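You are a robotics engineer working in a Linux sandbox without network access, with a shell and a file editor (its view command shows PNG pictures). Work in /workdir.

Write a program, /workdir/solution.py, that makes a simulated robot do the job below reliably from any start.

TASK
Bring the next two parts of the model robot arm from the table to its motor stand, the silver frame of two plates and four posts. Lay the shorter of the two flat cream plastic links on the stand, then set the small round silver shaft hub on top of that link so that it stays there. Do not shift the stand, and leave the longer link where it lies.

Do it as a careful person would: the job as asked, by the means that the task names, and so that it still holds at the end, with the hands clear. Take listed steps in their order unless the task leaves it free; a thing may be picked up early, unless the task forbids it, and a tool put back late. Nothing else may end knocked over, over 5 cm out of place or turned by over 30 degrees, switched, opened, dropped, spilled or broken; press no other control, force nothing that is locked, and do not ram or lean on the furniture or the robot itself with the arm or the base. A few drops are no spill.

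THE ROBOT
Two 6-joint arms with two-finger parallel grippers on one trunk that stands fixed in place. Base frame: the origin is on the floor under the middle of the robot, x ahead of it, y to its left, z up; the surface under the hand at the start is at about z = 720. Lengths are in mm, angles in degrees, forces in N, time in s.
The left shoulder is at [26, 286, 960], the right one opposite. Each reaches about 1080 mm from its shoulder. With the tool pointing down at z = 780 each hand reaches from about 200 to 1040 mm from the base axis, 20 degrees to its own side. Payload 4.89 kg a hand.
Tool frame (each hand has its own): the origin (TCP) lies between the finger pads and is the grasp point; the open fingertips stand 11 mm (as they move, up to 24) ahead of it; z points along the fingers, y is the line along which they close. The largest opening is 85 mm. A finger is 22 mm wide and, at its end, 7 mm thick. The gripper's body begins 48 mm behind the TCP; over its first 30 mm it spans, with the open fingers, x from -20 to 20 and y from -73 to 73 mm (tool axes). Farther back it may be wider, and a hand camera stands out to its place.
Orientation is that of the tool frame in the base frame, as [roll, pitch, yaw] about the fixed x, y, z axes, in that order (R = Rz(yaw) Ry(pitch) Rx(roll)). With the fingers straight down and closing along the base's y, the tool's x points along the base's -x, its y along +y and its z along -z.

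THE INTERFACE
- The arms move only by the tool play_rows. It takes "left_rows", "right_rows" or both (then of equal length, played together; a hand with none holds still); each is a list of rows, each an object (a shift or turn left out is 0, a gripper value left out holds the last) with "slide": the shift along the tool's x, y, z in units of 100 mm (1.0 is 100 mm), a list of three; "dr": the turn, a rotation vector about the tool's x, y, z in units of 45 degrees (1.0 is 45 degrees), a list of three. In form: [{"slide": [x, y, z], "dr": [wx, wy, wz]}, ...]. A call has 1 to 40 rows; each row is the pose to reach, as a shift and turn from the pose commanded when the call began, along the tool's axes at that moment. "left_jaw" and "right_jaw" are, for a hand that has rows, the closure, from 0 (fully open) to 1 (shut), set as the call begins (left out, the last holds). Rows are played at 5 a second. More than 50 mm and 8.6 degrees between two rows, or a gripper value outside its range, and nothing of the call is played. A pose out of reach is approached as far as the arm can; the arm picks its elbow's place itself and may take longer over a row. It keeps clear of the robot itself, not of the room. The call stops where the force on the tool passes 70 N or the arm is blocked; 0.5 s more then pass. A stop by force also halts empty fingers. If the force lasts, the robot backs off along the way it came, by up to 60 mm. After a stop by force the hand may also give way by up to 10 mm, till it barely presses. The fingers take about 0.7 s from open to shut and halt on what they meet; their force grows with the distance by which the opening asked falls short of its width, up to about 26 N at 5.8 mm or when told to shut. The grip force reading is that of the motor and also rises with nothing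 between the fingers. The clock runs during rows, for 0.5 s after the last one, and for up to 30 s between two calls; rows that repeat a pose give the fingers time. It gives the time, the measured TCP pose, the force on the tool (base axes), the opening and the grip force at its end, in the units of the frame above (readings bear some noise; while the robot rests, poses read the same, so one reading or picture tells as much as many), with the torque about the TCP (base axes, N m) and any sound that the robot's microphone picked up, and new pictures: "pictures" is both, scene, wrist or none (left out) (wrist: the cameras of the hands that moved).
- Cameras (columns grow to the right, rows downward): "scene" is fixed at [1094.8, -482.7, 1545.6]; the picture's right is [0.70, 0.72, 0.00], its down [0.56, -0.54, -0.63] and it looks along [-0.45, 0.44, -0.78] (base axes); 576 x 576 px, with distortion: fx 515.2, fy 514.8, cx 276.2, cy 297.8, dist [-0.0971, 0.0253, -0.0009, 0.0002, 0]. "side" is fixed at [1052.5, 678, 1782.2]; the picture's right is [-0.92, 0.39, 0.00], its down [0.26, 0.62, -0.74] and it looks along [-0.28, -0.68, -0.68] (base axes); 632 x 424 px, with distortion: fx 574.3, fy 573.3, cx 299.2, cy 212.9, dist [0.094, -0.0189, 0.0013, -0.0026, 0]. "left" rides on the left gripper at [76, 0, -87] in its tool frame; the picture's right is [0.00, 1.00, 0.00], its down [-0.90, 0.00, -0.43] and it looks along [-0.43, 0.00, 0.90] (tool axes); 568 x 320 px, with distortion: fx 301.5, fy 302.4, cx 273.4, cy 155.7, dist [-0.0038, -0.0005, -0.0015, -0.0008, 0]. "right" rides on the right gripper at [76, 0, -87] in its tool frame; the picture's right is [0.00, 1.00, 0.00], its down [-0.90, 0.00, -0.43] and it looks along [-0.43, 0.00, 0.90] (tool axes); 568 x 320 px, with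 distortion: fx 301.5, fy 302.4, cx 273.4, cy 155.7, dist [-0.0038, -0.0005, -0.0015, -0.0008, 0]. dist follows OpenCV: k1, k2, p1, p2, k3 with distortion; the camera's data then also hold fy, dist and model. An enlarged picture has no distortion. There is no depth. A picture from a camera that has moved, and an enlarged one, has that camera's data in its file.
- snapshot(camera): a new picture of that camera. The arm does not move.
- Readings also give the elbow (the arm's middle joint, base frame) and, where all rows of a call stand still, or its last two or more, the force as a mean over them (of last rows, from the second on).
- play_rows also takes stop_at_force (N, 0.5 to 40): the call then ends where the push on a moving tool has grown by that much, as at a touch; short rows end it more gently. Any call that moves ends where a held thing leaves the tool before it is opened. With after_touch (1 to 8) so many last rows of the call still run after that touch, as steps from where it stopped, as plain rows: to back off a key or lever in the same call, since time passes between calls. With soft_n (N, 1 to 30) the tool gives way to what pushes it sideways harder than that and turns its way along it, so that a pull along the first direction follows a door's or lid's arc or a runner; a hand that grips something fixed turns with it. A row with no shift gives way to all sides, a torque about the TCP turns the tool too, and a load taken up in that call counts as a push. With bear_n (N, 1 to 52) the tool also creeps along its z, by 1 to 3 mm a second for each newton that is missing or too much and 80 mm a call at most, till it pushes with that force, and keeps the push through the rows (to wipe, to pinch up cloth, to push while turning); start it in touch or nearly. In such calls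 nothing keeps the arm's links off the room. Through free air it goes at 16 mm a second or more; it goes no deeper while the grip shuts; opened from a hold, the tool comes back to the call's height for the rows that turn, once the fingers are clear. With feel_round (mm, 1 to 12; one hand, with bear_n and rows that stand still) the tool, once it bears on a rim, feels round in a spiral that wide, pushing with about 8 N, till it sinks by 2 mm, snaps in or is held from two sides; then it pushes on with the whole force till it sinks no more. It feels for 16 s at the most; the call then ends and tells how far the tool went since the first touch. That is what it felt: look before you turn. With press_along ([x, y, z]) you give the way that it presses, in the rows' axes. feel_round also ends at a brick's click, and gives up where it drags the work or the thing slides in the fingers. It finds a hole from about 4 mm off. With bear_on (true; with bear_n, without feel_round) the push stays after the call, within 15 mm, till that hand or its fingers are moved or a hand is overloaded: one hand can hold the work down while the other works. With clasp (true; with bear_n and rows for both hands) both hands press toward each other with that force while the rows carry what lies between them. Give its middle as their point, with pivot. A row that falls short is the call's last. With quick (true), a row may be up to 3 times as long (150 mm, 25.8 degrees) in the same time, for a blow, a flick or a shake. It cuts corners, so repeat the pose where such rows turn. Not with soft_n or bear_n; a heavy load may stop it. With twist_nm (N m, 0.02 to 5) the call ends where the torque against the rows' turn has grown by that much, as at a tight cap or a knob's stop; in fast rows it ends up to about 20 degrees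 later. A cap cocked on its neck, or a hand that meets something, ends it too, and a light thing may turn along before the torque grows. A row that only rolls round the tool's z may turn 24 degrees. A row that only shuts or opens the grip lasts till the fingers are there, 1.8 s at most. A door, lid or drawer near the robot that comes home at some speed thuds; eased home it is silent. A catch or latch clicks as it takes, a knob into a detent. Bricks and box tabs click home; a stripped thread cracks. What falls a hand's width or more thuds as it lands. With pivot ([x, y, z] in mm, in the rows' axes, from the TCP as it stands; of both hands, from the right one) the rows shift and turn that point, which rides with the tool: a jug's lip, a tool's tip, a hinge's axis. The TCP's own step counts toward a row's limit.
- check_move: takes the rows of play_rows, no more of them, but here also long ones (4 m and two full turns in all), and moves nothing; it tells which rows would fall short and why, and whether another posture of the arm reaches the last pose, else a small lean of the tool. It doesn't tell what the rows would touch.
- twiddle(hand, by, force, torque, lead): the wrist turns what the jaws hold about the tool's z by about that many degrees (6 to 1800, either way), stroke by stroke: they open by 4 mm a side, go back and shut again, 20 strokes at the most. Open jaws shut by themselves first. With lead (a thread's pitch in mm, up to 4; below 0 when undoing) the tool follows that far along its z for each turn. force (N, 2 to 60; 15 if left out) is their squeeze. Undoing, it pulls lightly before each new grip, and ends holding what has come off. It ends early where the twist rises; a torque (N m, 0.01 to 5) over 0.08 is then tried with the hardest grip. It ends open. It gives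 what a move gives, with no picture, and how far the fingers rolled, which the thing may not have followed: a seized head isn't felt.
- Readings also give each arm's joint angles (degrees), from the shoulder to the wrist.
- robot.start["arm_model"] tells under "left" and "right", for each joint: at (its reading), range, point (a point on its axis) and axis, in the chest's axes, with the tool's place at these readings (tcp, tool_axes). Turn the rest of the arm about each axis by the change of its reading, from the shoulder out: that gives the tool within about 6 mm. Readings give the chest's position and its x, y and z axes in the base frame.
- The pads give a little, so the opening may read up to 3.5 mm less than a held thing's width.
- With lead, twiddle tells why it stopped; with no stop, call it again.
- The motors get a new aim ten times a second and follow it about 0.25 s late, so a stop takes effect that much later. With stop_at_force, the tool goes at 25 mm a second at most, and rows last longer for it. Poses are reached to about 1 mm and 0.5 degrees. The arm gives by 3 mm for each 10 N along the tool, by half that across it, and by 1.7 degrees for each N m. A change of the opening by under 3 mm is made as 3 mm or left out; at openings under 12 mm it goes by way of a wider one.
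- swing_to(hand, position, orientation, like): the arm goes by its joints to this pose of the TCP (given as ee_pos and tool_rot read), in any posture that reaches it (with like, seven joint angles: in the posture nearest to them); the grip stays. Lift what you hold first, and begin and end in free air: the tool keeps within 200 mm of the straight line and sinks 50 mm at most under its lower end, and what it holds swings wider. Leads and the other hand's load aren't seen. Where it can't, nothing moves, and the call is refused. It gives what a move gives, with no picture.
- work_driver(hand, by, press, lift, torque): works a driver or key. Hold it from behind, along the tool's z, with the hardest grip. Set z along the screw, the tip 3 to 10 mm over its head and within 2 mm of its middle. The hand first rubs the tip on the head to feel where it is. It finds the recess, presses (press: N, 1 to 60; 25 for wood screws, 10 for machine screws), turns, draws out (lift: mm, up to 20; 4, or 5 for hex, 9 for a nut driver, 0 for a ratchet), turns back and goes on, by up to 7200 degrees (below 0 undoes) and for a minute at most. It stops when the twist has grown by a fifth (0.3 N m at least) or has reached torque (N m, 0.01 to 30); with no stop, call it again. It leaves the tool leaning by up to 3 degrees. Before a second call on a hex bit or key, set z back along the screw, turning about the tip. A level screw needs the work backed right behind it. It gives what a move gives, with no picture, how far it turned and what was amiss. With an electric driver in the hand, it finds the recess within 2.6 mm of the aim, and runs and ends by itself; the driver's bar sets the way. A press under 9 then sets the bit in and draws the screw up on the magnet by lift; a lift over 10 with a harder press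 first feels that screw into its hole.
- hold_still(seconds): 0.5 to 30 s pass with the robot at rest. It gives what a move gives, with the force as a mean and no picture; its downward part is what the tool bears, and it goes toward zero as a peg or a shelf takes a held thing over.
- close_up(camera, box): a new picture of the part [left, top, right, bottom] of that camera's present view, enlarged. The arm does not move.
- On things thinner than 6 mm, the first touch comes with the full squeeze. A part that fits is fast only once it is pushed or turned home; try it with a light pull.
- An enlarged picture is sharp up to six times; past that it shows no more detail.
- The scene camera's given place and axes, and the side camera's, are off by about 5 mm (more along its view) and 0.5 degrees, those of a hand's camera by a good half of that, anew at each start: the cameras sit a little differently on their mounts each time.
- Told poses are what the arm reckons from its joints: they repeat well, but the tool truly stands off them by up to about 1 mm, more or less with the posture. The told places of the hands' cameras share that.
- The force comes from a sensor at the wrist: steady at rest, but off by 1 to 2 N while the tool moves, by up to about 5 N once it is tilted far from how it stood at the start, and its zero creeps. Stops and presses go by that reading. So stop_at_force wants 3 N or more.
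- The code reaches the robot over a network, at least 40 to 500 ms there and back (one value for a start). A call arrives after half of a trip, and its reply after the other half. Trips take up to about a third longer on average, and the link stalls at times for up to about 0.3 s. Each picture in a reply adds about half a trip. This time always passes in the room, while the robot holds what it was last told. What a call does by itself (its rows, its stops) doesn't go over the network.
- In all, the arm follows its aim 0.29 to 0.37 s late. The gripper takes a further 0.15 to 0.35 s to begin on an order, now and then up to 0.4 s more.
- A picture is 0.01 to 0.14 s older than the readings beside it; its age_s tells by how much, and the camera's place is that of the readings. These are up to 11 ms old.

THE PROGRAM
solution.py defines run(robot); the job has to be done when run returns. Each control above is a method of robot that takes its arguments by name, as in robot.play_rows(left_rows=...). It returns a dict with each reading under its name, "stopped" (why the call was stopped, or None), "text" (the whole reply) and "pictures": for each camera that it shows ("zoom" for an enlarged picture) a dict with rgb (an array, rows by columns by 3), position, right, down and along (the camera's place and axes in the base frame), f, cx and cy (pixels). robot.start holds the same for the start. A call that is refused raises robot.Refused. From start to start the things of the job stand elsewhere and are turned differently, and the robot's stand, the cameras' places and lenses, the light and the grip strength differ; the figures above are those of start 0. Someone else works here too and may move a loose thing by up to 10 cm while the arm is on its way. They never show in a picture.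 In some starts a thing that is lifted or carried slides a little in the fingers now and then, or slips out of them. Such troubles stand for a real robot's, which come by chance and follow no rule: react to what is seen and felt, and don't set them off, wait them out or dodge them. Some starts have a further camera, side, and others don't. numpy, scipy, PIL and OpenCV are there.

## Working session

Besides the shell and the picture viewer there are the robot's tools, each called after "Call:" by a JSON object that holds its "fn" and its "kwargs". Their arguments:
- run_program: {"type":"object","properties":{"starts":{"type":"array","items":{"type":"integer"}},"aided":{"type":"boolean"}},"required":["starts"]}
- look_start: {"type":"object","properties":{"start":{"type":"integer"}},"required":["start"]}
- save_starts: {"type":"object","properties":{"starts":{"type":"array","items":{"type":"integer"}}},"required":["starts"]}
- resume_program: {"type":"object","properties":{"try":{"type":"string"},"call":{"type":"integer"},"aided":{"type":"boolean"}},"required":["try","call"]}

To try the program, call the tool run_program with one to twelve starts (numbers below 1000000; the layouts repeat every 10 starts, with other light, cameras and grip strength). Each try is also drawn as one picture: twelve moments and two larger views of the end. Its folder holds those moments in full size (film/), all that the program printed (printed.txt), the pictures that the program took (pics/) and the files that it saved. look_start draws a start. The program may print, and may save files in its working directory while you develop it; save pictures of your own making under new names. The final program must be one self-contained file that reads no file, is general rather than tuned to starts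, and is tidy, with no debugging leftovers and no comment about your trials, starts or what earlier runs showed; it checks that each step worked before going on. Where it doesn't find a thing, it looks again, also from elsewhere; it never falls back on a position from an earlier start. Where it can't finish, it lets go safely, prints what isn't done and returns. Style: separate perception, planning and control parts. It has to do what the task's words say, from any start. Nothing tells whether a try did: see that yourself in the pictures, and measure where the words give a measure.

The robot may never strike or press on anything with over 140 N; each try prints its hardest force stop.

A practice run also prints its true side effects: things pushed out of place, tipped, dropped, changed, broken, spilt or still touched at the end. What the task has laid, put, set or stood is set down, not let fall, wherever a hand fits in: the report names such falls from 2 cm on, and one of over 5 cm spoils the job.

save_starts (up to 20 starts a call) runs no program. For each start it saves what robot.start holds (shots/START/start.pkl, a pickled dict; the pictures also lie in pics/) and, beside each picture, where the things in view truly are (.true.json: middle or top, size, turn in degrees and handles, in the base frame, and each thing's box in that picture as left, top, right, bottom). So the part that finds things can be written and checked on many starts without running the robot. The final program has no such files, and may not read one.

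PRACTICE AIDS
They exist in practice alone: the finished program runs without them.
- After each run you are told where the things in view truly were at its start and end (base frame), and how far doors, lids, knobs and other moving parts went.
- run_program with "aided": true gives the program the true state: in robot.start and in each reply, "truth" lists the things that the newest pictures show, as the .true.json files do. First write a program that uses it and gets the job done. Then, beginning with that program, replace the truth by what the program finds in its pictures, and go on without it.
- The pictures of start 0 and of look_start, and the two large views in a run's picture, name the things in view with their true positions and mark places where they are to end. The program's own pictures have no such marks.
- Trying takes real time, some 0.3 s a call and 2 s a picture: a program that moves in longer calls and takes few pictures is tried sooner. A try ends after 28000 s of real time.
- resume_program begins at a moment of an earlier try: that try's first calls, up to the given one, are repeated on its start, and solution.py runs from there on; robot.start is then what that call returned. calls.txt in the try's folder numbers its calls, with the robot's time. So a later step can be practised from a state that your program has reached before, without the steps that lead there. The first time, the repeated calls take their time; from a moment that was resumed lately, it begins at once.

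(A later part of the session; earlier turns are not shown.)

Call:
{"fn": "run_program", "kwargs": {"starts": [21,22,23,24,25,26,27,28,29], "aided": true}}

```text
start 21: the program ran to its end; ended at 340 s after 188 calls; force stops 0; side effects: none; picture: runs/008_start21/film.png
truly, at the start (base frame, mm): short link middle [552.0, 68.0, 728.0], turned -61.0 degrees; motor stand middle [997.0, -46.0, 799.0], turned -98.0 degrees; shaft hub middle [515.0, -59.0, 726.0], turned 30.0 degrees; power supply plug middle [775.0, 198.0, 757.0], turned -90.0 degrees; left outlet box switch middle [776.0, 262.0, 750.0], turned to 10.0 degrees (shut -10.0, open 10.0); power supply cord middle [749.0, 153.0, 735.0]; motor return lead middle [798.0, 84.0, 726.0]; motor lead middle [827.0, 71.0, 726.0]; power supply middle [942.0, 221.0, 745.0], turned -128.0 degrees; printed wheel middle [772.0, -152.0, 760.0], turned to 0.0 degrees (shut 0.0, open 360.0); long link middle [600.0, -321.0, 728.0], turned -90.0 degrees; speed knob middle [759.0, -18.0, 752.0], turned to 0.0 degrees (shut 0.0, open 270.0); cooling fan middle [986.0, 262.0, 761.0], turned to 0.0 degrees (shut 0.0, open 360.0); direction switch middle [789.0, -25.0, 756.0], turned to -0.0 degrees (shut -25.0, open 25.0); motor test rig middle [772.0, -80.0, 751.0], turned -90.0 degrees
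truly, at the end (base frame, mm): short link middle [996.0, -50.0, 887.0], turned -109.0 degrees; motor stand middle [997.0, -46.0, 799.0], turned -98.0 degrees; shaft hub middle [1007.0, -19.0, 902.0], turned -72.0 degrees; long link middle [600.0, -321.0, 728.0], turned -90.0 degrees; printed wheel middle [772.0, -152.0, 760.0], turned to 0.0 degrees (shut 0.0, open 360.0); test probe middle [754.0, -260.0, 726.0], turned -90.0 degrees; motor test rig middle [772.0, -80.0, 751.0], turned -90.0 degrees; speed knob middle [759.0, -18.0, 752.0], turned to 0.0 degrees (shut 0.0, open 270.0)
truly, parts that move: left outlet box switch turns from -10 (shut) to 10 (open) degrees: 10 at the start, 10 to 10 on the way, 10 at the end; printed wheel turns from 0 (shut) to 360 (open) degrees: 0 at the start, 0 to 0 on the way, 0 at the end; speed knob turns from 0 (shut) to 270 (open) degrees: 0 at the start, 0 to 0 on the way, 0 at the end; cooling fan turns from 0 (shut) to 360 (open) degrees: 0 at the start, 0 to 0 on the way, 0 at the end; direction switch turns from -25 (shut) to 25 (open) degrees: -0 at the start, -0 to -0 on the way, -0 at the end; meter dial turns from 0 (shut) to 270 (open) degrees: 0 at the start, 0 to 0 on the way, 0 at the end; space bar slides from 0 (shut) to 2 (open) mm: -0 at the start, -0 to -0 on the way, -0 at the end; test button slides from 0 (shut) to 2 (open) mm: -0 at the start, -0 to -0 on the way, -0 at the end
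Trying again: the part slipped out of the fingers.
Trying again: the part slipped out of the fingers.
Trying again: the part slipped out of the fingers.
Trying again: the part slipped out of the fingers.
Done: the short link lies on the stand and the shaft hub stands on it.

start 22: the program ran to its end; ended at 119 s after 61 calls; force stops 0; side effects: none; picture: runs/008_start22/film.png
truly, at the start (base frame, mm): short link middle [533.0, -6.0, 728.0], turned 67.0 degrees; motor stand middle [997.0, -96.0, 799.0], turned -98.0 degrees; shaft hub middle [646.0, 2.0, 726.0], turned -69.0 degrees; power supply plug middle [775.0, 148.0, 757.0], turned -90.0 degrees; left outlet box switch middle [776.0, 212.0, 750.0], turned to 10.0 degrees (shut -10.0, open 10.0); power supply cord middle [749.0, 103.0, 735.0]; long link middle [600.0, -371.0, 728.0], turned -90.0 degrees; motor return lead middle [798.0, 34.0, 726.0]
truly, at the end (base frame, mm): short link middle [994.0, -101.0, 887.0], turned -115.0 degrees; motor stand middle [997.0, -96.0, 799.0], turned -98.0 degrees; shaft hub middle [1008.0, -70.0, 902.0], turned -64.0 degrees; printed wheel middle [772.0, -202.0, 760.0], turned to 0.0 degrees (shut 0.0, open 360.0); long link middle [600.0, -371.0, 728.0], turned -90.0 degrees; test probe middle [754.0, -310.0, 726.0], turned -90.0 degrees; motor test rig middle [772.0, -130.0, 751.0], turned -90.0 degrees; speed knob middle [759.0, -68.0, 752.0], turned to 0.0 degrees (shut 0.0, open 270.0); direction switch middle [789.0, -75.0, 756.0], turned to -0.0 degrees (shut -25.0, open 25.0); USB plug middle [848.0, -148.0, 752.0], turned -96.0 degrees; wire connector middle [980.0, -180.0, 881.0], turned -102.0 degrees
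truly, parts that move: left outlet box switch turns from -10 (shut) to 10 (open) degrees: 10 at the start, 10 to 10 on the way, 10 at the end; printed wheel turns from 0 (shut) to 360 (open) degrees: 0 at the start, 0 to 0 on the way, 0 at the end; meter dial turns from 0 (shut) to 270 (open) degrees: 0 at the start, 0 to 0 on the way, 0 at the end; speed knob turns from 0 (shut) to 270 (open) degrees: 0 at the start, 0 to 0 on the way, 0 at the end; direction switch turns from -25 (shut) to 25 (open) degrees: -0 at the start, -0 to -0 on the way, -0 at the end; test button slides from 0 (shut) to 2 (open) mm: -0 at the start, -0 to -0 on the way, -0 at the end; voltage trimmer turns from 0 (shut) to 240 (open) degrees: 120 at the start, 120 to 120 on the way, 120 at the end; tweezers leg turns from 0 (shut) to 4 (open) degrees: -0 at the start, -0 to -0 on the way, -0 at the end
Done: the short link lies on the stand and the shaft hub stands on it.

start 23: the program ran to its end; ended at 116 s after 60 calls; force stops 0; side effects: none; picture: runs/008_start23/film.png
truly, at the start (base frame, mm): short link middle [457.0, -64.0, 728.0], turned 107.0 degrees; motor stand middle [947.0, -146.0, 799.0], turned -98.0 degrees; shaft hub middle [459.0, 134.0, 726.0], turned 92.0 degrees; printed wheel middle [722.0, -252.0, 760.0], turned to 0.0 degrees (shut 0.0, open 360.0); test probe middle [704.0, -360.0, 726.0], turned -90.0 degrees; long link middle [550.0, -421.0, 728.0], turned -90.0 degrees; wire connector middle [930.0, -230.0, 881.0], turned -102.0 degrees; motor test rig middle [722.0, -180.0, 751.0], turned -90.0 degrees; USB plug middle [798.0, -198.0, 752.0], turned -96.0 degrees; USB cable middle [812.0, -329.0, 735.0]; direction switch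 middle [739.0, -125.0, 756.0], turned to -0.0 degrees (shut -25.0, open 25.0); speed knob middle [709.0, -118.0, 752.0], turned to 0.0 degrees (shut 0.0, open 270.0); black meter lead middle [790.0, -160.0, 732.0]; left outlet box switch middle [726.0, 162.0, 750.0], turned to 10.0 degrees (shut -10.0, open 10.0); meter dial middle [890.0, -346.0, 755.0], turned to 0.0 degrees (shut 0.0, open 270.0); power supply plug middle [725.0, 98.0, 757.0], turned -90.0 degrees
truly, at the end (base frame, mm): short link middle [948.0, -142.0, 887.0], turned 70.0 degrees; motor stand middle [947.0, -146.0, 799.0], turned -98.0 degrees; shaft hub middle [937.0, -172.0, 902.0], turned -8.0 degrees; printed wheel middle [722.0, -252.0, 760.0], turned to 0.0 degrees (shut 0.0, open 360.0); speed knob middle [709.0, -118.0, 752.0], turned to 0.0 degrees (shut 0.0, open 270.0); motor test rig middle [722.0, -180.0, 751.0], turned -90.0 degrees; direction switch middle [739.0, -125.0, 756.0], turned to -0.0 degrees (shut -25.0, open 25.0); wire connector middle [930.0, -230.0, 881.0], turned -102.0 degrees; USB plug middle [798.0, -198.0, 752.0], turned -96.0 degrees; test probe middle [704.0, -360.0, 726.0], turned -90.0 degrees; long link middle [550.0, -421.0, 728.0], turned -90.0 degrees; black meter lead middle [790.0, -160.0, 732.0]; USB cable middle [812.0, -329.0, 735.0]; link wire middle [818.0, -139.0, 731.0], turned -96.0 degrees; link wire middle [823.0, -144.0, 731.0], turned -96.0 degrees; link wire middle [827.0, -149.0, 731.0], turned -96.0 degrees
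truly, parts that move: printed wheel turns from 0 (shut) to 360 (open) degrees: 0 at the start, 0 to 0 on the way, 0 at the end; direction switch turns from -25 (shut) to 25 (open) degrees: -0 at the start, -0 to -0 on the way, -0 at the end; speed knob turns from 0 (shut) to 270 (open) degrees: 0 at the start, 0 to 0 on the way, 0 at the end; left outlet box switch turns from -10 (shut) to 10 (open) degrees: 10 at the start, 10 to 10 on the way, 10 at the end; meter dial turns from 0 (shut) to 270 (open) degrees: 0 at the start, 0 to 0 on the way, 0 at the end; test button slides from 0 (shut) to 2 (open) mm: -0 at the start, -0 to -0 on the way, -0 at the end; voltage trimmer turns from 0 (shut) to 240 (open) degrees: 120 at the start, 120 to 120 on the way, 120 at the end; tweezers leg turns from 0 (shut) to 4 (open) degrees: -0 at the start, -0 to -0 on the way, -0 at the end
Done: the short link lies on the stand and the shaft hub stands on it.

start 24: the program ran to its end; ended at 106 s after 60 calls; force stops 0; side effects: none; picture: runs/008_start24/film.png
truly, at the start (base frame, mm): short link middle [573.0, -262.0, 728.0], turned 141.0 degrees; motor stand middle [997.0, -146.0, 799.0], turned -98.0 degrees; shaft hub middle [619.0, -167.0, 726.0], turned 2.0 degrees; power supply plug middle [775.0, 98.0, 757.0], turned -90.0 degrees; power supply cord middle [749.0, 53.0, 735.0]; speed knob middle [759.0, -118.0, 752.0], turned to 0.0 degrees (shut 0.0, open 270.0); long link middle [600.0, -421.0, 728.0], turned -90.0 degrees; left outlet box switch middle [776.0, 162.0, 750.0], turned to 10.0 degrees (shut -10.0, open 10.0); motor return lead middle [798.0, -16.0, 726.0]; direction switch middle [789.0, -125.0, 756.0], turned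 to -0.0 degrees (shut -25.0, open 25.0); motor lead middle [827.0, -29.0, 726.0]; motor test rig middle [772.0, -180.0, 751.0], turned -90.0 degrees; test button middle [858.0, -102.0, 735.0], slid to -0.0 (shut 0.0, open 2.0); printed wheel middle [772.0, -252.0, 760.0], turned to 0.0 degrees (shut 0.0, open 360.0); black meter lead middle [840.0, -160.0, 732.0]; test probe middle [754.0, -360.0, 726.0], turned -90.0 degrees
truly, at the end (base frame, mm): short link middle [999.0, -142.0, 887.0], turned 65.0 degrees; motor stand middle [997.0, -146.0, 799.0], turned -98.0 degrees; shaft hub middle [985.0, -172.0, 902.0], turned 2.0 degrees; printed wheel middle [772.0, -252.0, 760.0], turned to 0.0 degrees (shut 0.0, open 360.0); speed knob middle [759.0, -118.0, 752.0], turned to 0.0 degrees (shut 0.0, open 270.0); long link middle [600.0, -421.0, 728.0], turned -90.0 degrees; motor test rig middle [772.0, -180.0, 751.0], turned -90.0 degrees; direction switch middle [789.0, -125.0, 756.0], turned to -0.0 degrees (shut -25.0, open 25.0); test probe middle [754.0, -360.0, 726.0], turned -90.0 degrees; USB plug middle [848.0, -197.0, 752.0], turned -96.0 degrees; wire connector middle [980.0, -230.0, 881.0], turned -102.0 degrees; black meter lead middle [840.0, -160.0, 732.0]
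truly, parts that move: speed knob turns from 0 (shut) to 270 (open) degrees: 0 at the start, 0 to 0 on the way, 0 at the end; left outlet box switch turns from -10 (shut) to 10 (open) degrees: 10 at the start, 10 to 10 on the way, 10 at the end; direction switch turns from -25 (shut) to 25 (open) degrees: -0 at the start, -0 to -0 on the way, -0 at the end; test button slides from 0 (shut) to 2 (open) mm: -0 at the start, -0 to -0 on the way, -0 at the end; printed wheel turns from 0 (shut) to 360 (open) degrees: 0 at the start, 0 to 0 on the way, 0 at the end; meter dial turns from 0 (shut) to 270 (open) degrees: 0 at the start, 0 to 0 on the way, 0 at the end; voltage trimmer turns from 0 (shut) to 240 (open) degrees: 120 at the start, 120 to 120 on the way, 120 at the end; tweezers leg turns from 0 (shut) to 4 (open) degrees: -0 at the start, -0 to -0 on the way, -0 at the end
Done: the short link lies on the stand and the shaft hub stands on it.

start 25: the program ran to its end; ended at 114 s after 68 calls; force stops 0; side effects: none; picture: runs/008_start25/film.png
truly, at the start (base frame, mm): short link middle [601.0, -143.0, 728.0], turned -127.0 degrees; motor stand middle [1047.0, -146.0, 799.0], turned -98.0 degrees; shaft hub middle [707.0, -13.0, 726.0], turned -149.0 degrees; power supply plug middle [825.0, 98.0, 757.0], turned -90.0 degrees; left outlet box switch middle [826.0, 162.0, 750.0], turned to 10.0 degrees (shut -10.0, open 10.0); power supply cord middle [799.0, 53.0, 735.0]; long link middle [650.0, -421.0, 728.0], turned -90.0 degrees; motor return lead middle [848.0, -16.0, 726.0]; printed wheel middle [822.0, -252.0, 760.0], turned to 0.0 degrees (shut 0.0, open 360.0); speed knob middle [809.0, -118.0, 752.0], turned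 to 0.0 degrees (shut 0.0, open 270.0)
truly, at the end (base frame, mm): short link middle [1043.0, -150.0, 887.0], turned -130.0 degrees; motor stand middle [1047.0, -146.0, 799.0], turned -98.0 degrees; shaft hub middle [1065.0, -125.0, 902.0], turned -159.0 degrees; printed wheel middle [822.0, -252.0, 760.0], turned to 0.0 degrees (shut 0.0, open 360.0); long link middle [650.0, -421.0, 728.0], turned -90.0 degrees; speed knob middle [809.0, -118.0, 752.0], turned to 0.0 degrees (shut 0.0, open 270.0); motor test rig middle [822.0, -180.0, 751.0], turned -90.0 degrees; direction switch middle [839.0, -125.0, 756.0], turned to -0.0 degrees (shut -25.0, open 25.0); test probe middle [804.0, -360.0, 726.0], turned -90.0 degrees
truly, parts that move: left outlet box switch turns from -10 (shut) to 10 (open) degrees: 10 at the start, 10 to 10 on the way, 10 at the end; printed wheel turns from 0 (shut) to 360 (open) degrees: 0 at the start, 0 to 0 on the way, 0 at the end; speed knob turns from 0 (shut) to 270 (open) degrees: 0 at the start, 0 to 0 on the way, 0 at the end; direction switch turns from -25 (shut) to 25 (open) degrees: -0 at the start, -0 to -0 on the way, -0 at the end; meter dial turns from 0 (shut) to 270 (open) degrees: 0 at the start, 0 to 0 on the way, 0 at the end; test button slides from 0 (shut) to 2 (open) mm: -0 at the start, -0 to -0 on the way, -0 at the end; voltage trimmer turns from 0 (shut) to 240 (open) degrees: 120 at the start, 120 to 120 on the way, 120 at the end; tweezers leg turns from 0 (shut) to 4 (open) degrees: -0 at the start, -0 to -0 on the way, -0 at the end
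Done: the short link lies on the stand and the shaft hub stands on it.

start 26: the program ran to its end; ended at 103 s after 60 calls; force stops 0; side effects: none; picture: runs/008_start26/film.png
truly, at the start (base frame, mm): short link middle [629.0, -202.0, 728.0], turned -58.0 degrees; motor stand middle [997.0, -96.0, 799.0], turned -98.0 degrees; shaft hub middle [562.0, 63.0, 726.0], turned -109.0 degrees; long link middle [600.0, -371.0, 728.0], turned -90.0 degrees; power supply plug middle [775.0, 148.0, 757.0], turned -90.0 degrees; printed wheel middle [772.0, -202.0, 760.0], turned to 0.0 degrees (shut 0.0, open 360.0); left outlet box switch middle [776.0, 212.0, 750.0], turned to 10.0 degrees (shut -10.0, open 10.0); power supply cord middle [749.0, 103.0, 735.0]; test probe middle [754.0, -310.0, 726.0], turned -90.0 degrees; motor test rig middle [772.0, -130.0, 751.0], turned -90.0 degrees; speed knob middle [759.0, -68.0, 752.0], turned to 0.0 degrees (shut 0.0, open 270.0); direction switch middle [789.0, -75.0, 756.0], turned to -0.0 degrees (shut -25.0, open 25.0)
truly, at the end (base frame, mm): short link middle [994.0, -100.0, 887.0], turned -115.0 degrees; motor stand middle [997.0, -96.0, 799.0], turned -98.0 degrees; shaft hub middle [1008.0, -70.0, 902.0], turned -174.0 degrees; printed wheel middle [772.0, -202.0, 760.0], turned to 0.0 degrees (shut 0.0, open 360.0); long link middle [600.0, -371.0, 728.0], turned -90.0 degrees; test probe middle [754.0, -310.0, 726.0], turned -90.0 degrees; motor test rig middle [772.0, -130.0, 751.0], turned -90.0 degrees; speed knob middle [759.0, -68.0, 752.0], turned to 0.0 degrees (shut 0.0, open 270.0); direction switch middle [789.0, -75.0, 756.0], turned to -0.0 degrees (shut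 -25.0, open 25.0); USB plug middle [848.0, -148.0, 752.0], turned -96.0 degrees; wire connector middle [980.0, -180.0, 881.0], turned -102.0 degrees; USB cable middle [862.0, -279.0, 735.0]
truly, parts that move: printed wheel turns from 0 (shut) to 360 (open) degrees: 0 at the start, 0 to 0 on the way, 0 at the end; left outlet box switch turns from -10 (shut) to 10 (open) degrees: 10 at the start, 10 to 10 on the way, 10 at the end; speed knob turns from 0 (shut) to 270 (open) degrees: 0 at the start, 0 to 0 on the way, 0 at the end; direction switch turns from -25 (shut) to 25 (open) degrees: -0 at the start, -0 to -0 on the way, -0 at the end; meter dial turns from 0 (shut) to 270 (open) degrees: 0 at the start, 0 to 0 on the way, 0 at the end; test button slides from 0 (shut) to 2 (open) mm: -0 at the start, -0 to -0 on the way, -0 at the end; voltage trimmer turns from 0 (shut) to 240 (open) degrees: 120 at the start, 120 to 120 on the way, 120 at the end
Done: the short link lies on the stand and the shaft hub stands on it.

start 27: the program ran to its end; ended at 125 s after 60 calls; force stops 0; side effects: none; picture: runs/008_start27/film.png
truly, at the start (base frame, mm): short link middle [603.0, -87.0, 728.0], turned 63.0 degrees; motor stand middle [997.0, -146.0, 799.0], turned -98.0 degrees; shaft hub middle [652.0, 26.0, 726.0], turned -79.0 degrees; power supply plug middle [775.0, 98.0, 757.0], turned -90.0 degrees; left outlet box switch middle [776.0, 162.0, 750.0], turned to 10.0 degrees (shut -10.0, open 10.0); long link middle [600.0, -421.0, 728.0], turned -90.0 degrees; printed wheel middle [772.0, -252.0, 760.0], turned to 0.0 degrees (shut 0.0, open 360.0)
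truly, at the end (base frame, mm): short link middle [999.0, -141.0, 887.0], turned 65.0 degrees; motor stand middle [997.0, -146.0, 799.0], turned -98.0 degrees; shaft hub middle [985.0, -171.0, 902.0], turned -79.0 degrees; printed wheel middle [772.0, -252.0, 760.0], turned to 0.0 degrees (shut 0.0, open 360.0); speed knob middle [759.0, -118.0, 752.0], turned to 0.0 degrees (shut 0.0, open 270.0); long link middle [600.0, -421.0, 728.0], turned -90.0 degrees; motor test rig middle [772.0, -180.0, 751.0], turned -90.0 degrees; direction switch middle [789.0, -125.0, 756.0], turned to -0.0 degrees (shut -25.0, open 25.0); test probe middle [754.0, -360.0, 726.0], turned -90.0 degrees; USB plug middle [848.0, -198.0, 752.0], turned -96.0 degrees; wire connector middle [980.0, -230.0, 881.0], turned -102.0 degrees; black meter lead middle [840.0, -160.0, 732.0]
truly, parts that move: left outlet box switch turns from -10 (shut) to 10 (open) degrees: 10 at the start, 10 to 10 on the way, 10 at the end; printed wheel turns from 0 (shut) to 360 (open) degrees: 0 at the start, 0 to 0 on the way, 0 at the end; speed knob turns from 0 (shut) to 270 (open) degrees: 0 at the start, 0 to 0 on the way, 0 at the end; direction switch turns from -25 (shut) to 25 (open) degrees: -0 at the start, -0 to -0 on the way, -0 at the end; meter dial turns from 0 (shut) to 270 (open) degrees: 0 at the start, 0 to 0 on the way, 0 at the end; test button slides from 0 (shut) to 2 (open) mm: -0 at the start, -0 to -0 on the way, -0 at the end; voltage trimmer turns from 0 (shut) to 240 (open) degrees: 120 at the start, 120 to 120 on the way, 120 at the end; tweezers leg turns from 0 (shut) to 4 (open) degrees: -0 at the start, -0 to -0 on the way, -0 at the end
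Done: the short link lies on the stand and the shaft hub stands on it.

start 28: the program ran to its end; ended at 269 s after 159 calls; force stops 0; side effects: none; picture: runs/008_start28/film.png
truly, at the start (base frame, mm): short link middle [624.0, -209.0, 728.0], turned 52.0 degrees; motor stand middle [997.0, -146.0, 799.0], turned -98.0 degrees; shaft hub middle [517.0, -12.0, 726.0], turned 30.0 degrees; long link middle [600.0, -421.0, 728.0], turned -90.0 degrees; power supply plug middle [775.0, 98.0, 757.0], turned -90.0 degrees; left outlet box switch middle [776.0, 162.0, 750.0], turned to 10.0 degrees (shut -10.0, open 10.0); printed wheel middle [772.0, -252.0, 760.0], turned to 0.0 degrees (shut 0.0, open 360.0); power supply cord middle [749.0, 53.0, 735.0]; test probe middle [754.0, -360.0, 726.0], turned -90.0 degrees; motor test rig middle [772.0, -180.0, 751.0], turned -90.0 degrees; speed knob middle [759.0, -118.0, 752.0], turned to 0.0 degrees (shut 0.0, open 270.0); direction switch middle [789.0, -125.0, 756.0], turned to -0.0 degrees (shut -25.0, open 25.0); motor return lead middle [798.0, -16.0, 726.0]; USB plug middle [848.0, -198.0, 752.0], turned -96.0 degrees
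truly, at the end (base frame, mm): short link middle [1002.0, -142.0, 887.0], turned 70.0 degrees; motor stand middle [997.0, -146.0, 799.0], turned -98.0 degrees; shaft hub middle [989.0, -174.0, 902.0], turned -139.0 degrees; printed wheel middle [772.0, -252.0, 760.0], turned to 0.0 degrees (shut 0.0, open 360.0); speed knob middle [759.0, -118.0, 752.0], turned to 0.0 degrees (shut 0.0, open 270.0); long link middle [600.0, -421.0, 728.0], turned -90.0 degrees; motor test rig middle [772.0, -180.0, 751.0], turned -90.0 degrees; direction switch middle [789.0, -125.0, 756.0], turned to -0.0 degrees (shut -25.0, open 25.0); test probe middle [754.0, -360.0, 726.0], turned -90.0 degrees; USB plug middle [848.0, -198.0, 752.0], turned -96.0 degrees; wire connector middle [980.0, -230.0, 881.0], turned -102.0 degrees; black meter lead middle [840.0, -160.0, 732.0]
truly, parts that move: left outlet box switch turns from -10 (shut) to 10 (open) degrees: 10 at the start, 10 to 10 on the way, 10 at the end; printed wheel turns from 0 (shut) to 360 (open) degrees: 0 at the start, 0 to 0 on the way, 0 at the end; speed knob turns from 0 (shut) to 270 (open) degrees: 0 at the start, 0 to 0 on the way, 0 at the end; direction switch turns from -25 (shut) to 25 (open) degrees: -0 at the start, -0 to -0 on the way, -0 at the end; meter dial turns from 0 (shut) to 270 (open) degrees: 0 at the start, 0 to 0 on the way, 0 at the end; test button slides from 0 (shut) to 2 (open) mm: -0 at the start, -0 to -0 on the way, -0 at the end; voltage trimmer turns from 0 (shut) to 240 (open) degrees: 120 at the start, 120 to 120 on the way, 120 at the end; tweezers leg turns from 0 (shut) to 4 (open) degrees: -0 at the start, -0 to -0 on the way, -0 at the end
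Trying again: the part slipped out of the fingers.
Trying again: something is in the way of the fingers at the shaft hub.
Trying again: the arm didn't get to where it should.
Trying again: the arm didn't get to where it should.
Trying again: the arm didn't get to where it should.
Trying again: the arm didn't get to where it should.
Done: the short link lies on the stand and the shaft hub stands on it.

start 29: the program ran to its end; ended at 121 s after 60 calls; force stops 0; side effects: none; picture: runs/008_start29/film.png
truly, at the start (base frame, mm): short link middle [572.0, -133.0, 728.0], turned 103.0 degrees; motor stand middle [997.0, -96.0, 799.0], turned -98.0 degrees; shaft hub middle [654.0, 129.0, 726.0], turned 23.0 degrees; long link middle [600.0, -371.0, 728.0], turned -90.0 degrees; printed wheel middle [772.0, -202.0, 760.0], turned to 0.0 degrees (shut 0.0, open 360.0); test probe middle [754.0, -310.0, 726.0], turned -90.0 degrees; motor test rig middle [772.0, -130.0, 751.0], turned -90.0 degrees; power supply plug middle [775.0, 148.0, 757.0], turned -90.0 degrees; speed knob middle [759.0, -68.0, 752.0], turned to 0.0 degrees (shut 0.0, open 270.0); direction switch middle [789.0, -75.0, 756.0], turned to -0.0 degrees (shut -25.0, open 25.0); left outlet box switch middle [776.0, 212.0, 750.0], turned to 10.0 degrees (shut -10.0, open 10.0); power supply cord middle [749.0, 103.0, 735.0]; USB plug middle [848.0, -148.0, 752.0], turned -96.0 degrees; USB cable middle [862.0, -279.0, 735.0]; wire connector middle [980.0, -180.0, 881.0], turned -102.0 degrees; black meter lead middle [840.0, -110.0, 732.0]
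truly, at the end (base frame, mm): short link middle [1000.0, -91.0, 887.0], turned 60.0 degrees; motor stand middle [997.0, -96.0, 799.0], turned -98.0 degrees; shaft hub middle [983.0, -120.0, 902.0], turned -107.0 degrees; printed wheel middle [772.0, -202.0, 760.0], turned to 0.0 degrees (shut 0.0, open 360.0); long link middle [600.0, -371.0, 728.0], turned -90.0 degrees; test probe middle [754.0, -310.0, 726.0], turned -90.0 degrees; motor test rig middle [772.0, -130.0, 751.0], turned -90.0 degrees; speed knob middle [759.0, -68.0, 752.0], turned to 0.0 degrees (shut 0.0, open 270.0); direction switch middle [789.0, -75.0, 756.0], turned to -0.0 degrees (shut -25.0, open 25.0); USB plug middle [848.0, -148.0, 752.0], turned -96.0 degrees; wire connector middle [980.0, -180.0, 881.0], turned -102.0 degrees
truly, parts that move: printed wheel turns from 0 (shut) to 360 (open) degrees: 0 at the start, 0 to 0 on the way, 0 at the end; speed knob turns from 0 (shut) to 270 (open) degrees: 0 at the start, 0 to 0 on the way, 0 at the end; direction switch turns from -25 (shut) to 25 (open) degrees: -0 at the start, -0 to -0 on the way, -0 at the end; left outlet box switch turns from -10 (shut) to 10 (open) degrees: 10 at the start, 10 to 10 on the way, 10 at the end; meter dial turns from 0 (shut) to 270 (open) degrees: 0 at the start, 0 to 0 on the way, 0 at the end; test button slides from 0 (shut) to 2 (open) mm: -0 at the start, -0 to -0 on the way, -0 at the end; voltage trimmer turns from 0 (shut) to 240 (open) degrees: 120 at the start, 120 to 120 on the way, 120 at the end; tweezers leg turns from 0 (shut) to 4 (open) degrees: -0 at the start, -0 to -0 on the way, -0 at the end
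Done: the short link lies on the stand and the shaft hub stands on it.
```

```bash
cd /workdir && ls runs src tmp && wc -l src/*
```

```text
runs:
002_start0
003_start0
004_start0
004_start1
004_start2
004_start3
005_start10
005_start11
005_start12
005_start13
005_start14
005_start3
005_start4
005_start5
005_start6
005_start7
005_start8
005_start9
006_start0
007_start20
008_start21
008_start22
008_start23
008_start24
008_start25
008_start26
008_start27
008_start28
008_start29

src:
p0_head.py
p1_perception.py
p2_things.py
p3_planning.py
p4_control.py
p5_job.py

tmp:
a.png
aided1.py
all.py
b.png
camu.py
common.py
dev_tail.py
drop.py
ed.py
kin.py
scene_a.png
scene_b.png
sheet.py
show.py
slide.py
t1.py
t2.py
t3.py
t4.py
t5.py
t6.py
t7.py
t8.py
  116 src/p0_head.py
  314 src/p1_perception.py
  108 src/p2_things.py
  321 src/p3_planning.py
  109 src/p4_control.py
  278 src/p5_job.py
 1246 total
```

```bash
cd /workdir && cat src/p0_head.py src/p1_perception.py
```

```text
"""Lay the short link on the motor stand, then set the shaft hub on the link's boss.

Perception fits edge models of the parts to the hand camera's pictures, planning turns their poses into
tool poses that the arm reaches, control moves the arm, and the job checks and repeats the steps.
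Lengths are in mm and angles in degrees, in the robot's base frame.
"""
from dataclasses import dataclass, replace
from itertools import product

import cv2
import numpy as np
from scipy.spatial.transform import Rotation

X, Y, UP = np.eye(3)
TABLE_Z = 720.0

# The link's frame lies on its flat face, with x from the boss to the small end and z through the boss.
LINK_THICKNESS, LINK_HEIGHT = 9.0, 17.0
BOSS_X, BOSS_RADIUS, BIG_RADIUS = -33.0, 16.0, 22.0
END_X, END_RADIUS = 42.0, 13.0
LINK_BALANCE_X = -9.0
# The hub's frame lies on its flange's free face, with z through the collar.
FLANGE_RADIUS, FLANGE_HEIGHT, COLLAR_RADIUS, HUB_HEIGHT, BORE_RADIUS = 10.0, 8.0, 5.0, 12.0, 3.0
# The stand's frame lies in the middle of its top plate, with x along it.
PLATE_HALF, SCREW_AT, PLATE_Z = np.array([101.5, 38.5]), np.array([88.0, 27.0]), TABLE_Z + 159.0

FULL_OPENING = 85.0
CAMERA_AT, CAMERA_LOOKS = np.array([76.0, 0.0, -87.0]), np.array([-0.43, 0.0, 0.903])


class Mishap(Exception):
    """A step went wrong in a way that a new look and another go may mend."""


class Stuck(Exception):
    """The job can't be finished."""


# ---------------------------------------------------------------- geometry

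def heading(azimuth):
    """Level unit vector(s) at this azimuth."""
    a = np.radians(azimuth)
    return np.stack([np.cos(a), np.sin(a), np.zeros_like(a)], -1)


def azimuth_of(vector):
    return float(np.degrees(np.arctan2(vector[1], vector[0])))


def wrap(angle, period=360.0):
    return (angle + period / 2) % period - period / 2


def unit(vector):
    return vector / (np.linalg.norm(vector, axis=-1, keepdims=True) + 1e-9)


def turned(yaw=0.0, pitch=0.0, roll=0.0):
    return Rotation.from_euler("xyz", [roll, pitch, yaw], degrees=True).as_matrix()


def level_distance(a, b):
    return float(np.linalg.norm(np.asarray(a)[:2] - np.asarray(b)[:2]))


def at_height(point, z):
    return np.array([point[0], point[1], z], float)


@dataclass
class Pose:
    """Origin p and axes R of a frame."""
    p: np.ndarray
    R: np.ndarray

    def __call__(self, points):
        return np.asarray(points, float) @ self.R.T + self.p

    def __matmul__(self, other):
        return Pose(self(other.p), self.R @ other.R)

    def inverse(self):
        return Pose(-self.R.T @ self.p, self.R.T)

    def shifted(self, shift):
        return Pose(self.p + shift, self.R)

    @property
    def yaw(self):
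        return azimuth_of(self.R[:, 0])

    @property
    def tilt(self):
        """Angle between the frame's z and the vertical."""
        return float(np.degrees(np.arccos(np.clip(self.R[2, 2], -1, 1))))

    @property
    def upright(self):
        return self.tilt < 0.1


def finger_reach(opening):
    """How far the fingertips stand ahead of the TCP; they swing on a link of 57 mm."""
    return np.sqrt(57.15 ** 2 - (opening / 2 - 5.4) ** 2) - 32.5


def finger_boxes(opening):
    """Corners of boxes round the pads, fingers and knuckles, in the tool frame."""
    gap, tip = opening / 2, finger_reach(opening)
    spans = [(11, gap, gap + 7.5, tip - 38, tip), (14, gap + 6, gap + 17, tip - 45, tip - 7),
             (19, gap + 2, gap + 26, tip - 60, tip - 36), (19, gap + 20, 70, -62, tip - 50)]
    return [np.array([[x, side * y, z] for x in (-half, half) for y in (y0, y1) for z in (z0, z1)])
            for half, y0, y1, z0, z1 in spans for side in (-1, 1)]


# ---------------------------------------------------------------- perception: pictures

class View:
    """One picture with its camera. The hand's own fingers are masked out."""

    def __init__(self, picture, tool=None, opening=85.0):
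        self.rgb = np.asarray(picture["rgb"], np.float32)
        self.position = np.asarray(picture["position"], float)
        self.axes = np.array([picture["right"], picture["down"], picture["along"]], float).T
        self.focal = np.array([picture["f"], picture.get("fy", picture["f"])], float)
        self.centre = np.array([picture["cx"], picture["cy"]], float)
        self.distortion = picture.get("dist")
        self.clear = np.ones(self.rgb.shape[:2], np.uint8)
        self._fields = {}
        if tool is not None:
            for box in finger_boxes(opening):
                self.hide(tool(box))

    def hide(self, corners):
        hull = cv2.convexHull(np.clip(self.project(corners), -3000, 3000).round().astype(np.int32))
        cv2.fillConvexPoly(self.clear, hull, 0)
        cv2.polylines(self.clear, [hull], True, 0, 5)

    def project(self, points):
        local = (points - self.position) @ self.axes
        xy = local[..., :2] / np.maximum(local[..., 2:], 1.0)
        if self.distortion is not None:
            k1, k2, p1, p2, _ = self.distortion
            x, y = xy[..., 0], xy[..., 1]
            r2 = np.minimum(x * x + y * y, 2.0)
            gain = 1 + r2 * (k1 + k2 * r2) + 2 * (p1 * y + p2 * x) * (r2 < 2.0)
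            xy = np.stack([x * gain + p2 * r2, y * gain + p1 * r2], -1)
        return xy * self.focal + self.centre

    def pixels_per_mm(self, point):
        return self.focal[0] / max((point - self.position) @ self.axes[:, 2], 1.0)

    def ground(self, pixels, z):
        """Where the rays through these pixels meet the level plane at height z, distortion aside."""
        rays = np.c_[(pixels - self.centre) / self.focal, np.ones(len(pixels))] @ self.axes.T
        return self.position + rays * (z - self.position[2]) / np.minimum(rays[:, 2:], -0.4)

    def footprint(self, z):
        """The lowest and highest corner of a box round what shows of the level plane at height z."""
        rows, columns = self.clear.shape
        corners = self.ground(np.array([[0, 0], [columns, 0], [0, rows], [columns, rows]]), z)
        return corners.min(0), corners.max(0)

    def sample(self, image, pixels):
        grid = pixels.reshape(-1, pixels.shape[-2], 2).astype(np.float32)
        values = cv2.remap(image, grid, None, cv2.INTER_LINEAR)
        return values.reshape(pixels.shape[:-1] + image.shape[2:])

    def colours(self, points):
        return self.sample(self.rgb, self.project(points))

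    def sees(self, points):
        return self.sample(self.clear, self.project(points)) > 0

    def field(self, blur):
        if blur not in self._fields:
            self._fields[blur] = edge_field(self.rgb, blur)
        return self._fields[blur]


def edge_field(rgb, blur):
    """Each pixel's edge direction as a doubled-angle vector; its length tends to 1 on a clear edge."""
    r, g, b = cv2.split(np.log(cv2.GaussianBlur(rgb, (0, 0), blur) + 30))
    cos2 = sin2 = 0
    for channel in ((r + g + b) / 3, r - g, (r + g) / 2 - b):
        gx, gy = cv2.Scharr(channel, -1, 1, 0) / 32, cv2.Scharr(channel, -1, 0, 1) / 32
        cos2, sin2 = cos2 + gx * gx - gy * gy, sin2 + 2 * gx * gy
    strength = np.sqrt(np.hypot(cos2, sin2)) + 1e-6
    knee = 0.035 / np.hypot(blur, 1.0)
    gain = 1 / (strength * (strength + knee))
    return np.dstack([cos2 * gain, sin2 * gain]).astype(np.float32)


class TopView:
    """A picture laid flat on the level plane at height z: columns run along x, rows along y."""

    def __init__(self, view, z, low, high, step):
        self.low, self.step, self.z = np.array(low[:2], float), step, z
        xs, ys = np.meshgrid(np.arange(low[0], high[0], step), np.arange(low[1], high[1], step))
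        pixels = view.project(np.dstack([xs, ys, np.full_like(xs, z)]))
        smooth = max(0.5 * step * view.pixels_per_mm(self.point(np.array(xs.shape[::-1]) / 2)), 0.3)
        self.rgb = view.sample(cv2.GaussianBlur(view.rgb, (0, 0), smooth), pixels)
        self.clear = cv2.erode(view.sample(view.clear, pixels), np.ones((5, 5), np.uint8))

    def point(self, cell):
        return np.append(self.low + self.step * np.asarray(cell, float), self.z)

    def field(self):
        return edge_field(self.rgb, 0.8) * self.clear[..., None]


def peaks(score, count, spacing, floor):
    """Cells (column, row) of the highest maxima that lie well apart."""
    score, found = score.copy(), []
    for _ in range(count):
        _, top, _, cell = cv2.minMaxLoc(score)
        if top < floor:
            break
        found.append(cell)
        cv2.circle(score, cell, int(spacing), -1.0, -1)
    return found


# ---------------------------------------------------------------- perception: shapes

# Whether an edge shows when none, one or both of its two faces are turned to the camera.
RIDGE, LIMB = (0, 1, 1), (0, 1, 0)


class Shape:
    """Sample points on a thing's edges, each with its direction and the normals of its two faces."""

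    def __init__(self, middle, size):
        self.middle, self.size = np.array(middle, float), size
        self.samples = np.zeros((5, 0, 3))

    @property
    def points(self):
        return self.samples[0]

    def add(self, *columns):
        self.samples = np.hstack([self.samples, np.array(np.broadcast_arrays(*columns))])

    def arc(self, centre, radius, face, count, span=(0, 360), shelter=0.0):
        """The edge between a level face and a round wall; shelter (degrees) hides it from behind."""
        out = heading(span[0] + (span[1] - span[0]) * (np.arange(count) + 0.5) / count)
        wall = out * np.cos(np.radians(shelter)) + face * np.sin(np.radians(shelter))
        self.add(np.add(centre, radius * out), np.cross(UP, out), face, wall, RIDGE)

    def hole(self, centre, radius, face, count):
        self.arc(centre, radius, face, count, shelter=90.0)

    def line(self, start, end, face_a, face_b, count, kind=RIDGE):
        along = np.subtract(end, start)
        self.add(start + np.outer((np.arange(count) + 0.5) / count, along), unit(along), face_a, face_b, kind)

    def quarters(self):
        """The shape's two ends and two sides, as shapes of their own."""
        low, high = self.points[:, :2].min(0), self.points[:, :2].max(0)
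        x, y = ((self.points[:, :2] - (low + high) / 2) / (high - low)).T
        sectors = np.round(np.arctan2(y, x) / (np.pi / 2)).astype(int) % 4
        for sector in range(4):
            quarter = Shape(self.middle, self.size)
            quarter.samples = self.samples[:, sectors == sector]
            yield quarter

    def lowest(self, pose):
        return float(pose(self.points)[:, 2].min())

    def resting(self, middle, axes, floor):
        """The pose with these axes that lies on the floor under the given middle."""
        pose = Pose(middle - axes @ self.middle, axes)
        return pose.shifted((floor - self.lowest(pose)) * UP)


def link_shape():
    shape = Shape([LINK_BALANCE_X, 0, LINK_THICKNESS], 50.0)
    flank = np.degrees(np.arccos((BIG_RADIUS - END_RADIUS) / (END_X - BOSS_X)))
    for z, face in ((LINK_THICKNESS, UP), (0.0, -UP)):
        big, small = np.array([BOSS_X, 0, z]), np.array([END_X, 0, z])
        shape.arc(big, BIG_RADIUS, face, 16, span=(flank, 360 - flank))
        shape.arc(small, END_RADIUS, face, 14, span=(-flank, flank))
        shape.hole(small, 2.8, face, 10)
        for out in heading(np.array([flank, -flank])):
            shape.line(big + BIG_RADIUS * out, small + END_RADIUS * out, face, out, 14)
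    shape.arc([BOSS_X, 0, LINK_HEIGHT], BOSS_RADIUS, UP, 24, shelter=45.0)
    for z, face in ((LINK_HEIGHT, UP), (0.0, -UP)):
        shape.hole([BOSS_X, 0, z], 2.8, face, 10)
        for offset in (-10, 10):
            shape.hole([BOSS_X + offset, 0, z], 1.5, face, 4)
    return shape


def hub_shape():
    shape = Shape([0, 0, HUB_HEIGHT / 2], FLANGE_RADIUS)
    shape.arc([0, 0, 0], FLANGE_RADIUS, -UP, 24)
    shape.arc([0, 0, FLANGE_HEIGHT], FLANGE_RADIUS, UP, 24)
    shape.arc([0, 0, HUB_HEIGHT], COLLAR_RADIUS, UP, 16, shelter=50.0)
    shape.hole([0, 0, HUB_HEIGHT], BORE_RADIUS, UP, 12)
    shape.hole([0, 0, 0], BORE_RADIUS, -UP, 12)
    for angle in np.arange(0.0, 360.0, 15.0):
        out, faces = heading(angle), heading(angle + np.array([-7.5, 7.5]))
        shape.line(FLANGE_RADIUS * out, FLANGE_RADIUS * out + FLANGE_HEIGHT * UP, *faces, 3, LIMB)
        shape.line(COLLAR_RADIUS * out + FLANGE_HEIGHT * UP, COLLAR_RADIUS * out + HUB_HEIGHT * UP, *faces, 1, LIMB)
    return shape


def stand_shape():
    shape = Shape([0, 0, 0], 90.0)
    signs = np.array([[1, 1], [-1, 1], [-1, -1], [1, -1]])
    corners = np.c_[signs * PLATE_HALF, np.zeros(4)]
    for start, end, count in zip(corners, np.roll(corners, -1, 0), (26, 14, 26, 14)):
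        shape.line(start, end, UP, UP, count)
    for screw in np.c_[signs * SCREW_AT, np.zeros(4)]:
        shape.hole(screw, 4.3, UP, 12)
    return shape


def pads_shape(opening):
    """The edges of the finger pads that the hand's camera sees, in the tool frame."""
    shape, tip = Shape([0, 0, 0], 20.0), finger_reach(opening) - 1.4
    for side in (-1, 1):
        rubber, inner, outer = side * (opening / 2 + np.array([0.0, 1.8, 7.3]))
        for start, end, count in (([10.5, inner, tip], [10.5, inner, tip - 36], 12),
                                  ([10.5, outer, tip], [10.5, outer, tip - 36], 12),
                                  ([10.5, inner, tip], [10.5, outer, tip], 6),
                                  ([10.5, inner, tip - 36], [10.5, outer, tip - 36], 6),
                                  ([7, rubber, tip], [-7, rubber, tip], 8),
                                  ([-10.5, rubber, tip - 4], [-10.5, rubber, tip - 25], 12)):
            shape.line(start, end, X, X, count)
    return shape


# ---------------------------------------------------------------- perception: fitting

def edge_matches(shape, origins, axes, views, blur_mm=0.3):
    """For each of many poses: the summed match (-1 to 1 each) of the shape's samples with picture edges,
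    how many samples are seen, and how many would be if nothing hid them."""
    points, tangents, faces_a, faces_b, kinds = shape.samples
    total = showing = seen = 1e-6
    for view in views:
        eye = np.einsum("ni,nij->nj", view.position - origins, axes)
        facing = sum((eye @ faces.T > np.sum(faces * points, 1)).astype(int) for faces in (faces_a, faces_b))
        shows = kinds[np.arange(len(points)), facing]
        used = shows.any(0) | (np.arange(len(points)) == 0)
        placed = points[used] @ axes.transpose(0, 2, 1) + origins[:, None]
        pixels = view.project(placed)
        along = unit(view.project(placed + tangents[used] @ axes.transpose(0, 2, 1)) - pixels)
        blur = float(np.clip(np.round(2 * blur_mm * view.pixels_per_mm(origins[0])) / 2, 0.7, 8))
        field = view.sample(view.field(blur), pixels)
        match = (field[..., 0] * (along[..., 1] ** 2 - along[..., 0] ** 2)
                 - field[..., 1] * 2 * along[..., 0] * along[..., 1])
        weight = shows[:, used] * view.sample(view.clear, pixels)
        total, seen, showing = total + (match * weight).sum(1), seen + weight.sum(1), showing + shows.sum(1)
    return total, seen, showing


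def mean_match(total, seen, showing):
    return total / np.maximum(seen, 0.4 * showing)


def support(shape, pose, views):
    """How well the shape's edges lie on picture edges, from -1 to 1."""
    return float(mean_match(*edge_matches(shape, pose.p[None], pose.R[None], views))[0])


def weakest_support(shape, pose, views):
    """The support of the shape's worst quarter: look-alikes, such as the longer link, fail on one."""
    return min(support(quarter, pose, views) for quarter in shape.quarters())


def evidence(shape, pose, views):
    """A score for telling poses apart: each edge that is found adds to it, each missing one takes from it."""
    total, seen, _ = edge_matches(shape, pose.p[None], pose.R[None], views)
    return float(total[0] - 0.3 * seen[0])


def fit(shape, pose, views, shift, turn=0.0, rise=0.0, rock=0.0, rounds=12):
    """The best supported pose near the given one, by a narrowing random search.

    shift and rise are the level and upright spreads of the search, turn and rock those of its turns
    about the vertical and about level axes.
    """
    random = np.random.default_rng(0)
    spread = np.array([shift, shift, rise, rock, rock, turn], float)
    count = 40 * np.count_nonzero(spread)
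    mean, cloud, middle = np.zeros(6), np.diag(spread), pose(shape.middle)
    for k in range(rounds):
        steps = mean + random.standard_normal((count, len(cloud))) @ cloud
        steps[0] = mean
        axes = Rotation.from_rotvec(steps[:, 3:], degrees=True).as_matrix() @ pose.R
        origins = middle + steps[:, :3] - axes @ shape.middle
        blur_mm = min(shift / 3, shape.size / 12) if k < rounds // 3 else 0.3
        order = np.argsort(-mean_match(*edge_matches(shape, origins, axes, views, blur_mm)))
        elite = steps[order[:count // 8]]
        mean = elite[:len(elite) // 2].mean(0)
        cloud = np.vstack([(elite - mean) / np.sqrt(len(elite)), np.diag(spread) * 0.4 * 0.7 ** k])
    return Pose(origins[order[0]], axes[order[0]])


def outline_matches(shape, face_z, top, yaws, count):
    """Upright poses at which the edges of the shape's face at face_z match the top view, best first."""
    on_face = (np.abs(shape.points[:, 2] - face_z) < 0.01) & (shape.samples[2, :, 2] > 0.5)
    points, tangents = shape.points[on_face] / top.step, shape.samples[1, on_face]
    field = top.field()
    rows, columns = field.shape[:2]
    margin = int(np.abs(points).max() * 1.5) + 2
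    cos2, sin2 = (np.pad(cv2.GaussianBlur(part, (0, 0), 0.6), margin) for part in cv2.split(field))
    best, best_yaw = np.full((rows, columns), -1.0, np.float32), np.zeros((rows, columns))
    for yaw in yaws:
        score = np.zeros((rows, columns), np.float32)
        cells = (points @ turned(yaw).T).round().astype(int) + margin
        for (u, v, _), (tx, ty, _) in zip(cells, tangents @ turned(yaw).T):
            window = np.s_[v:v + rows, u:u + columns]
            cv2.scaleAdd(cos2[window], (ty * ty - tx * tx) / len(cells), score, score)
            cv2.scaleAdd(sin2[window], -2 * tx * ty / len(cells), score, score)
        best_yaw[score > best] = yaw
        best = np.maximum(best, score)
    return [Pose(top.point(cell) - face_z * UP, turned(best_yaw[cell[::-1]]))
            for cell in peaks(best, count, 0.8 * shape.size / top.step, 0.1)]


def camera_shift(view, tool, opening):
    """How far the hand's camera truly sits from its told place, in tool axes, as the finger pads show."""
    pads = pads_shape(opening)
    seen = fit(pads, tool, [view], 3.0, rise=3.0)
    return tool.R.T @ (tool.p - seen.p) if support(pads, seen, [view]) > 0.45 else None
```

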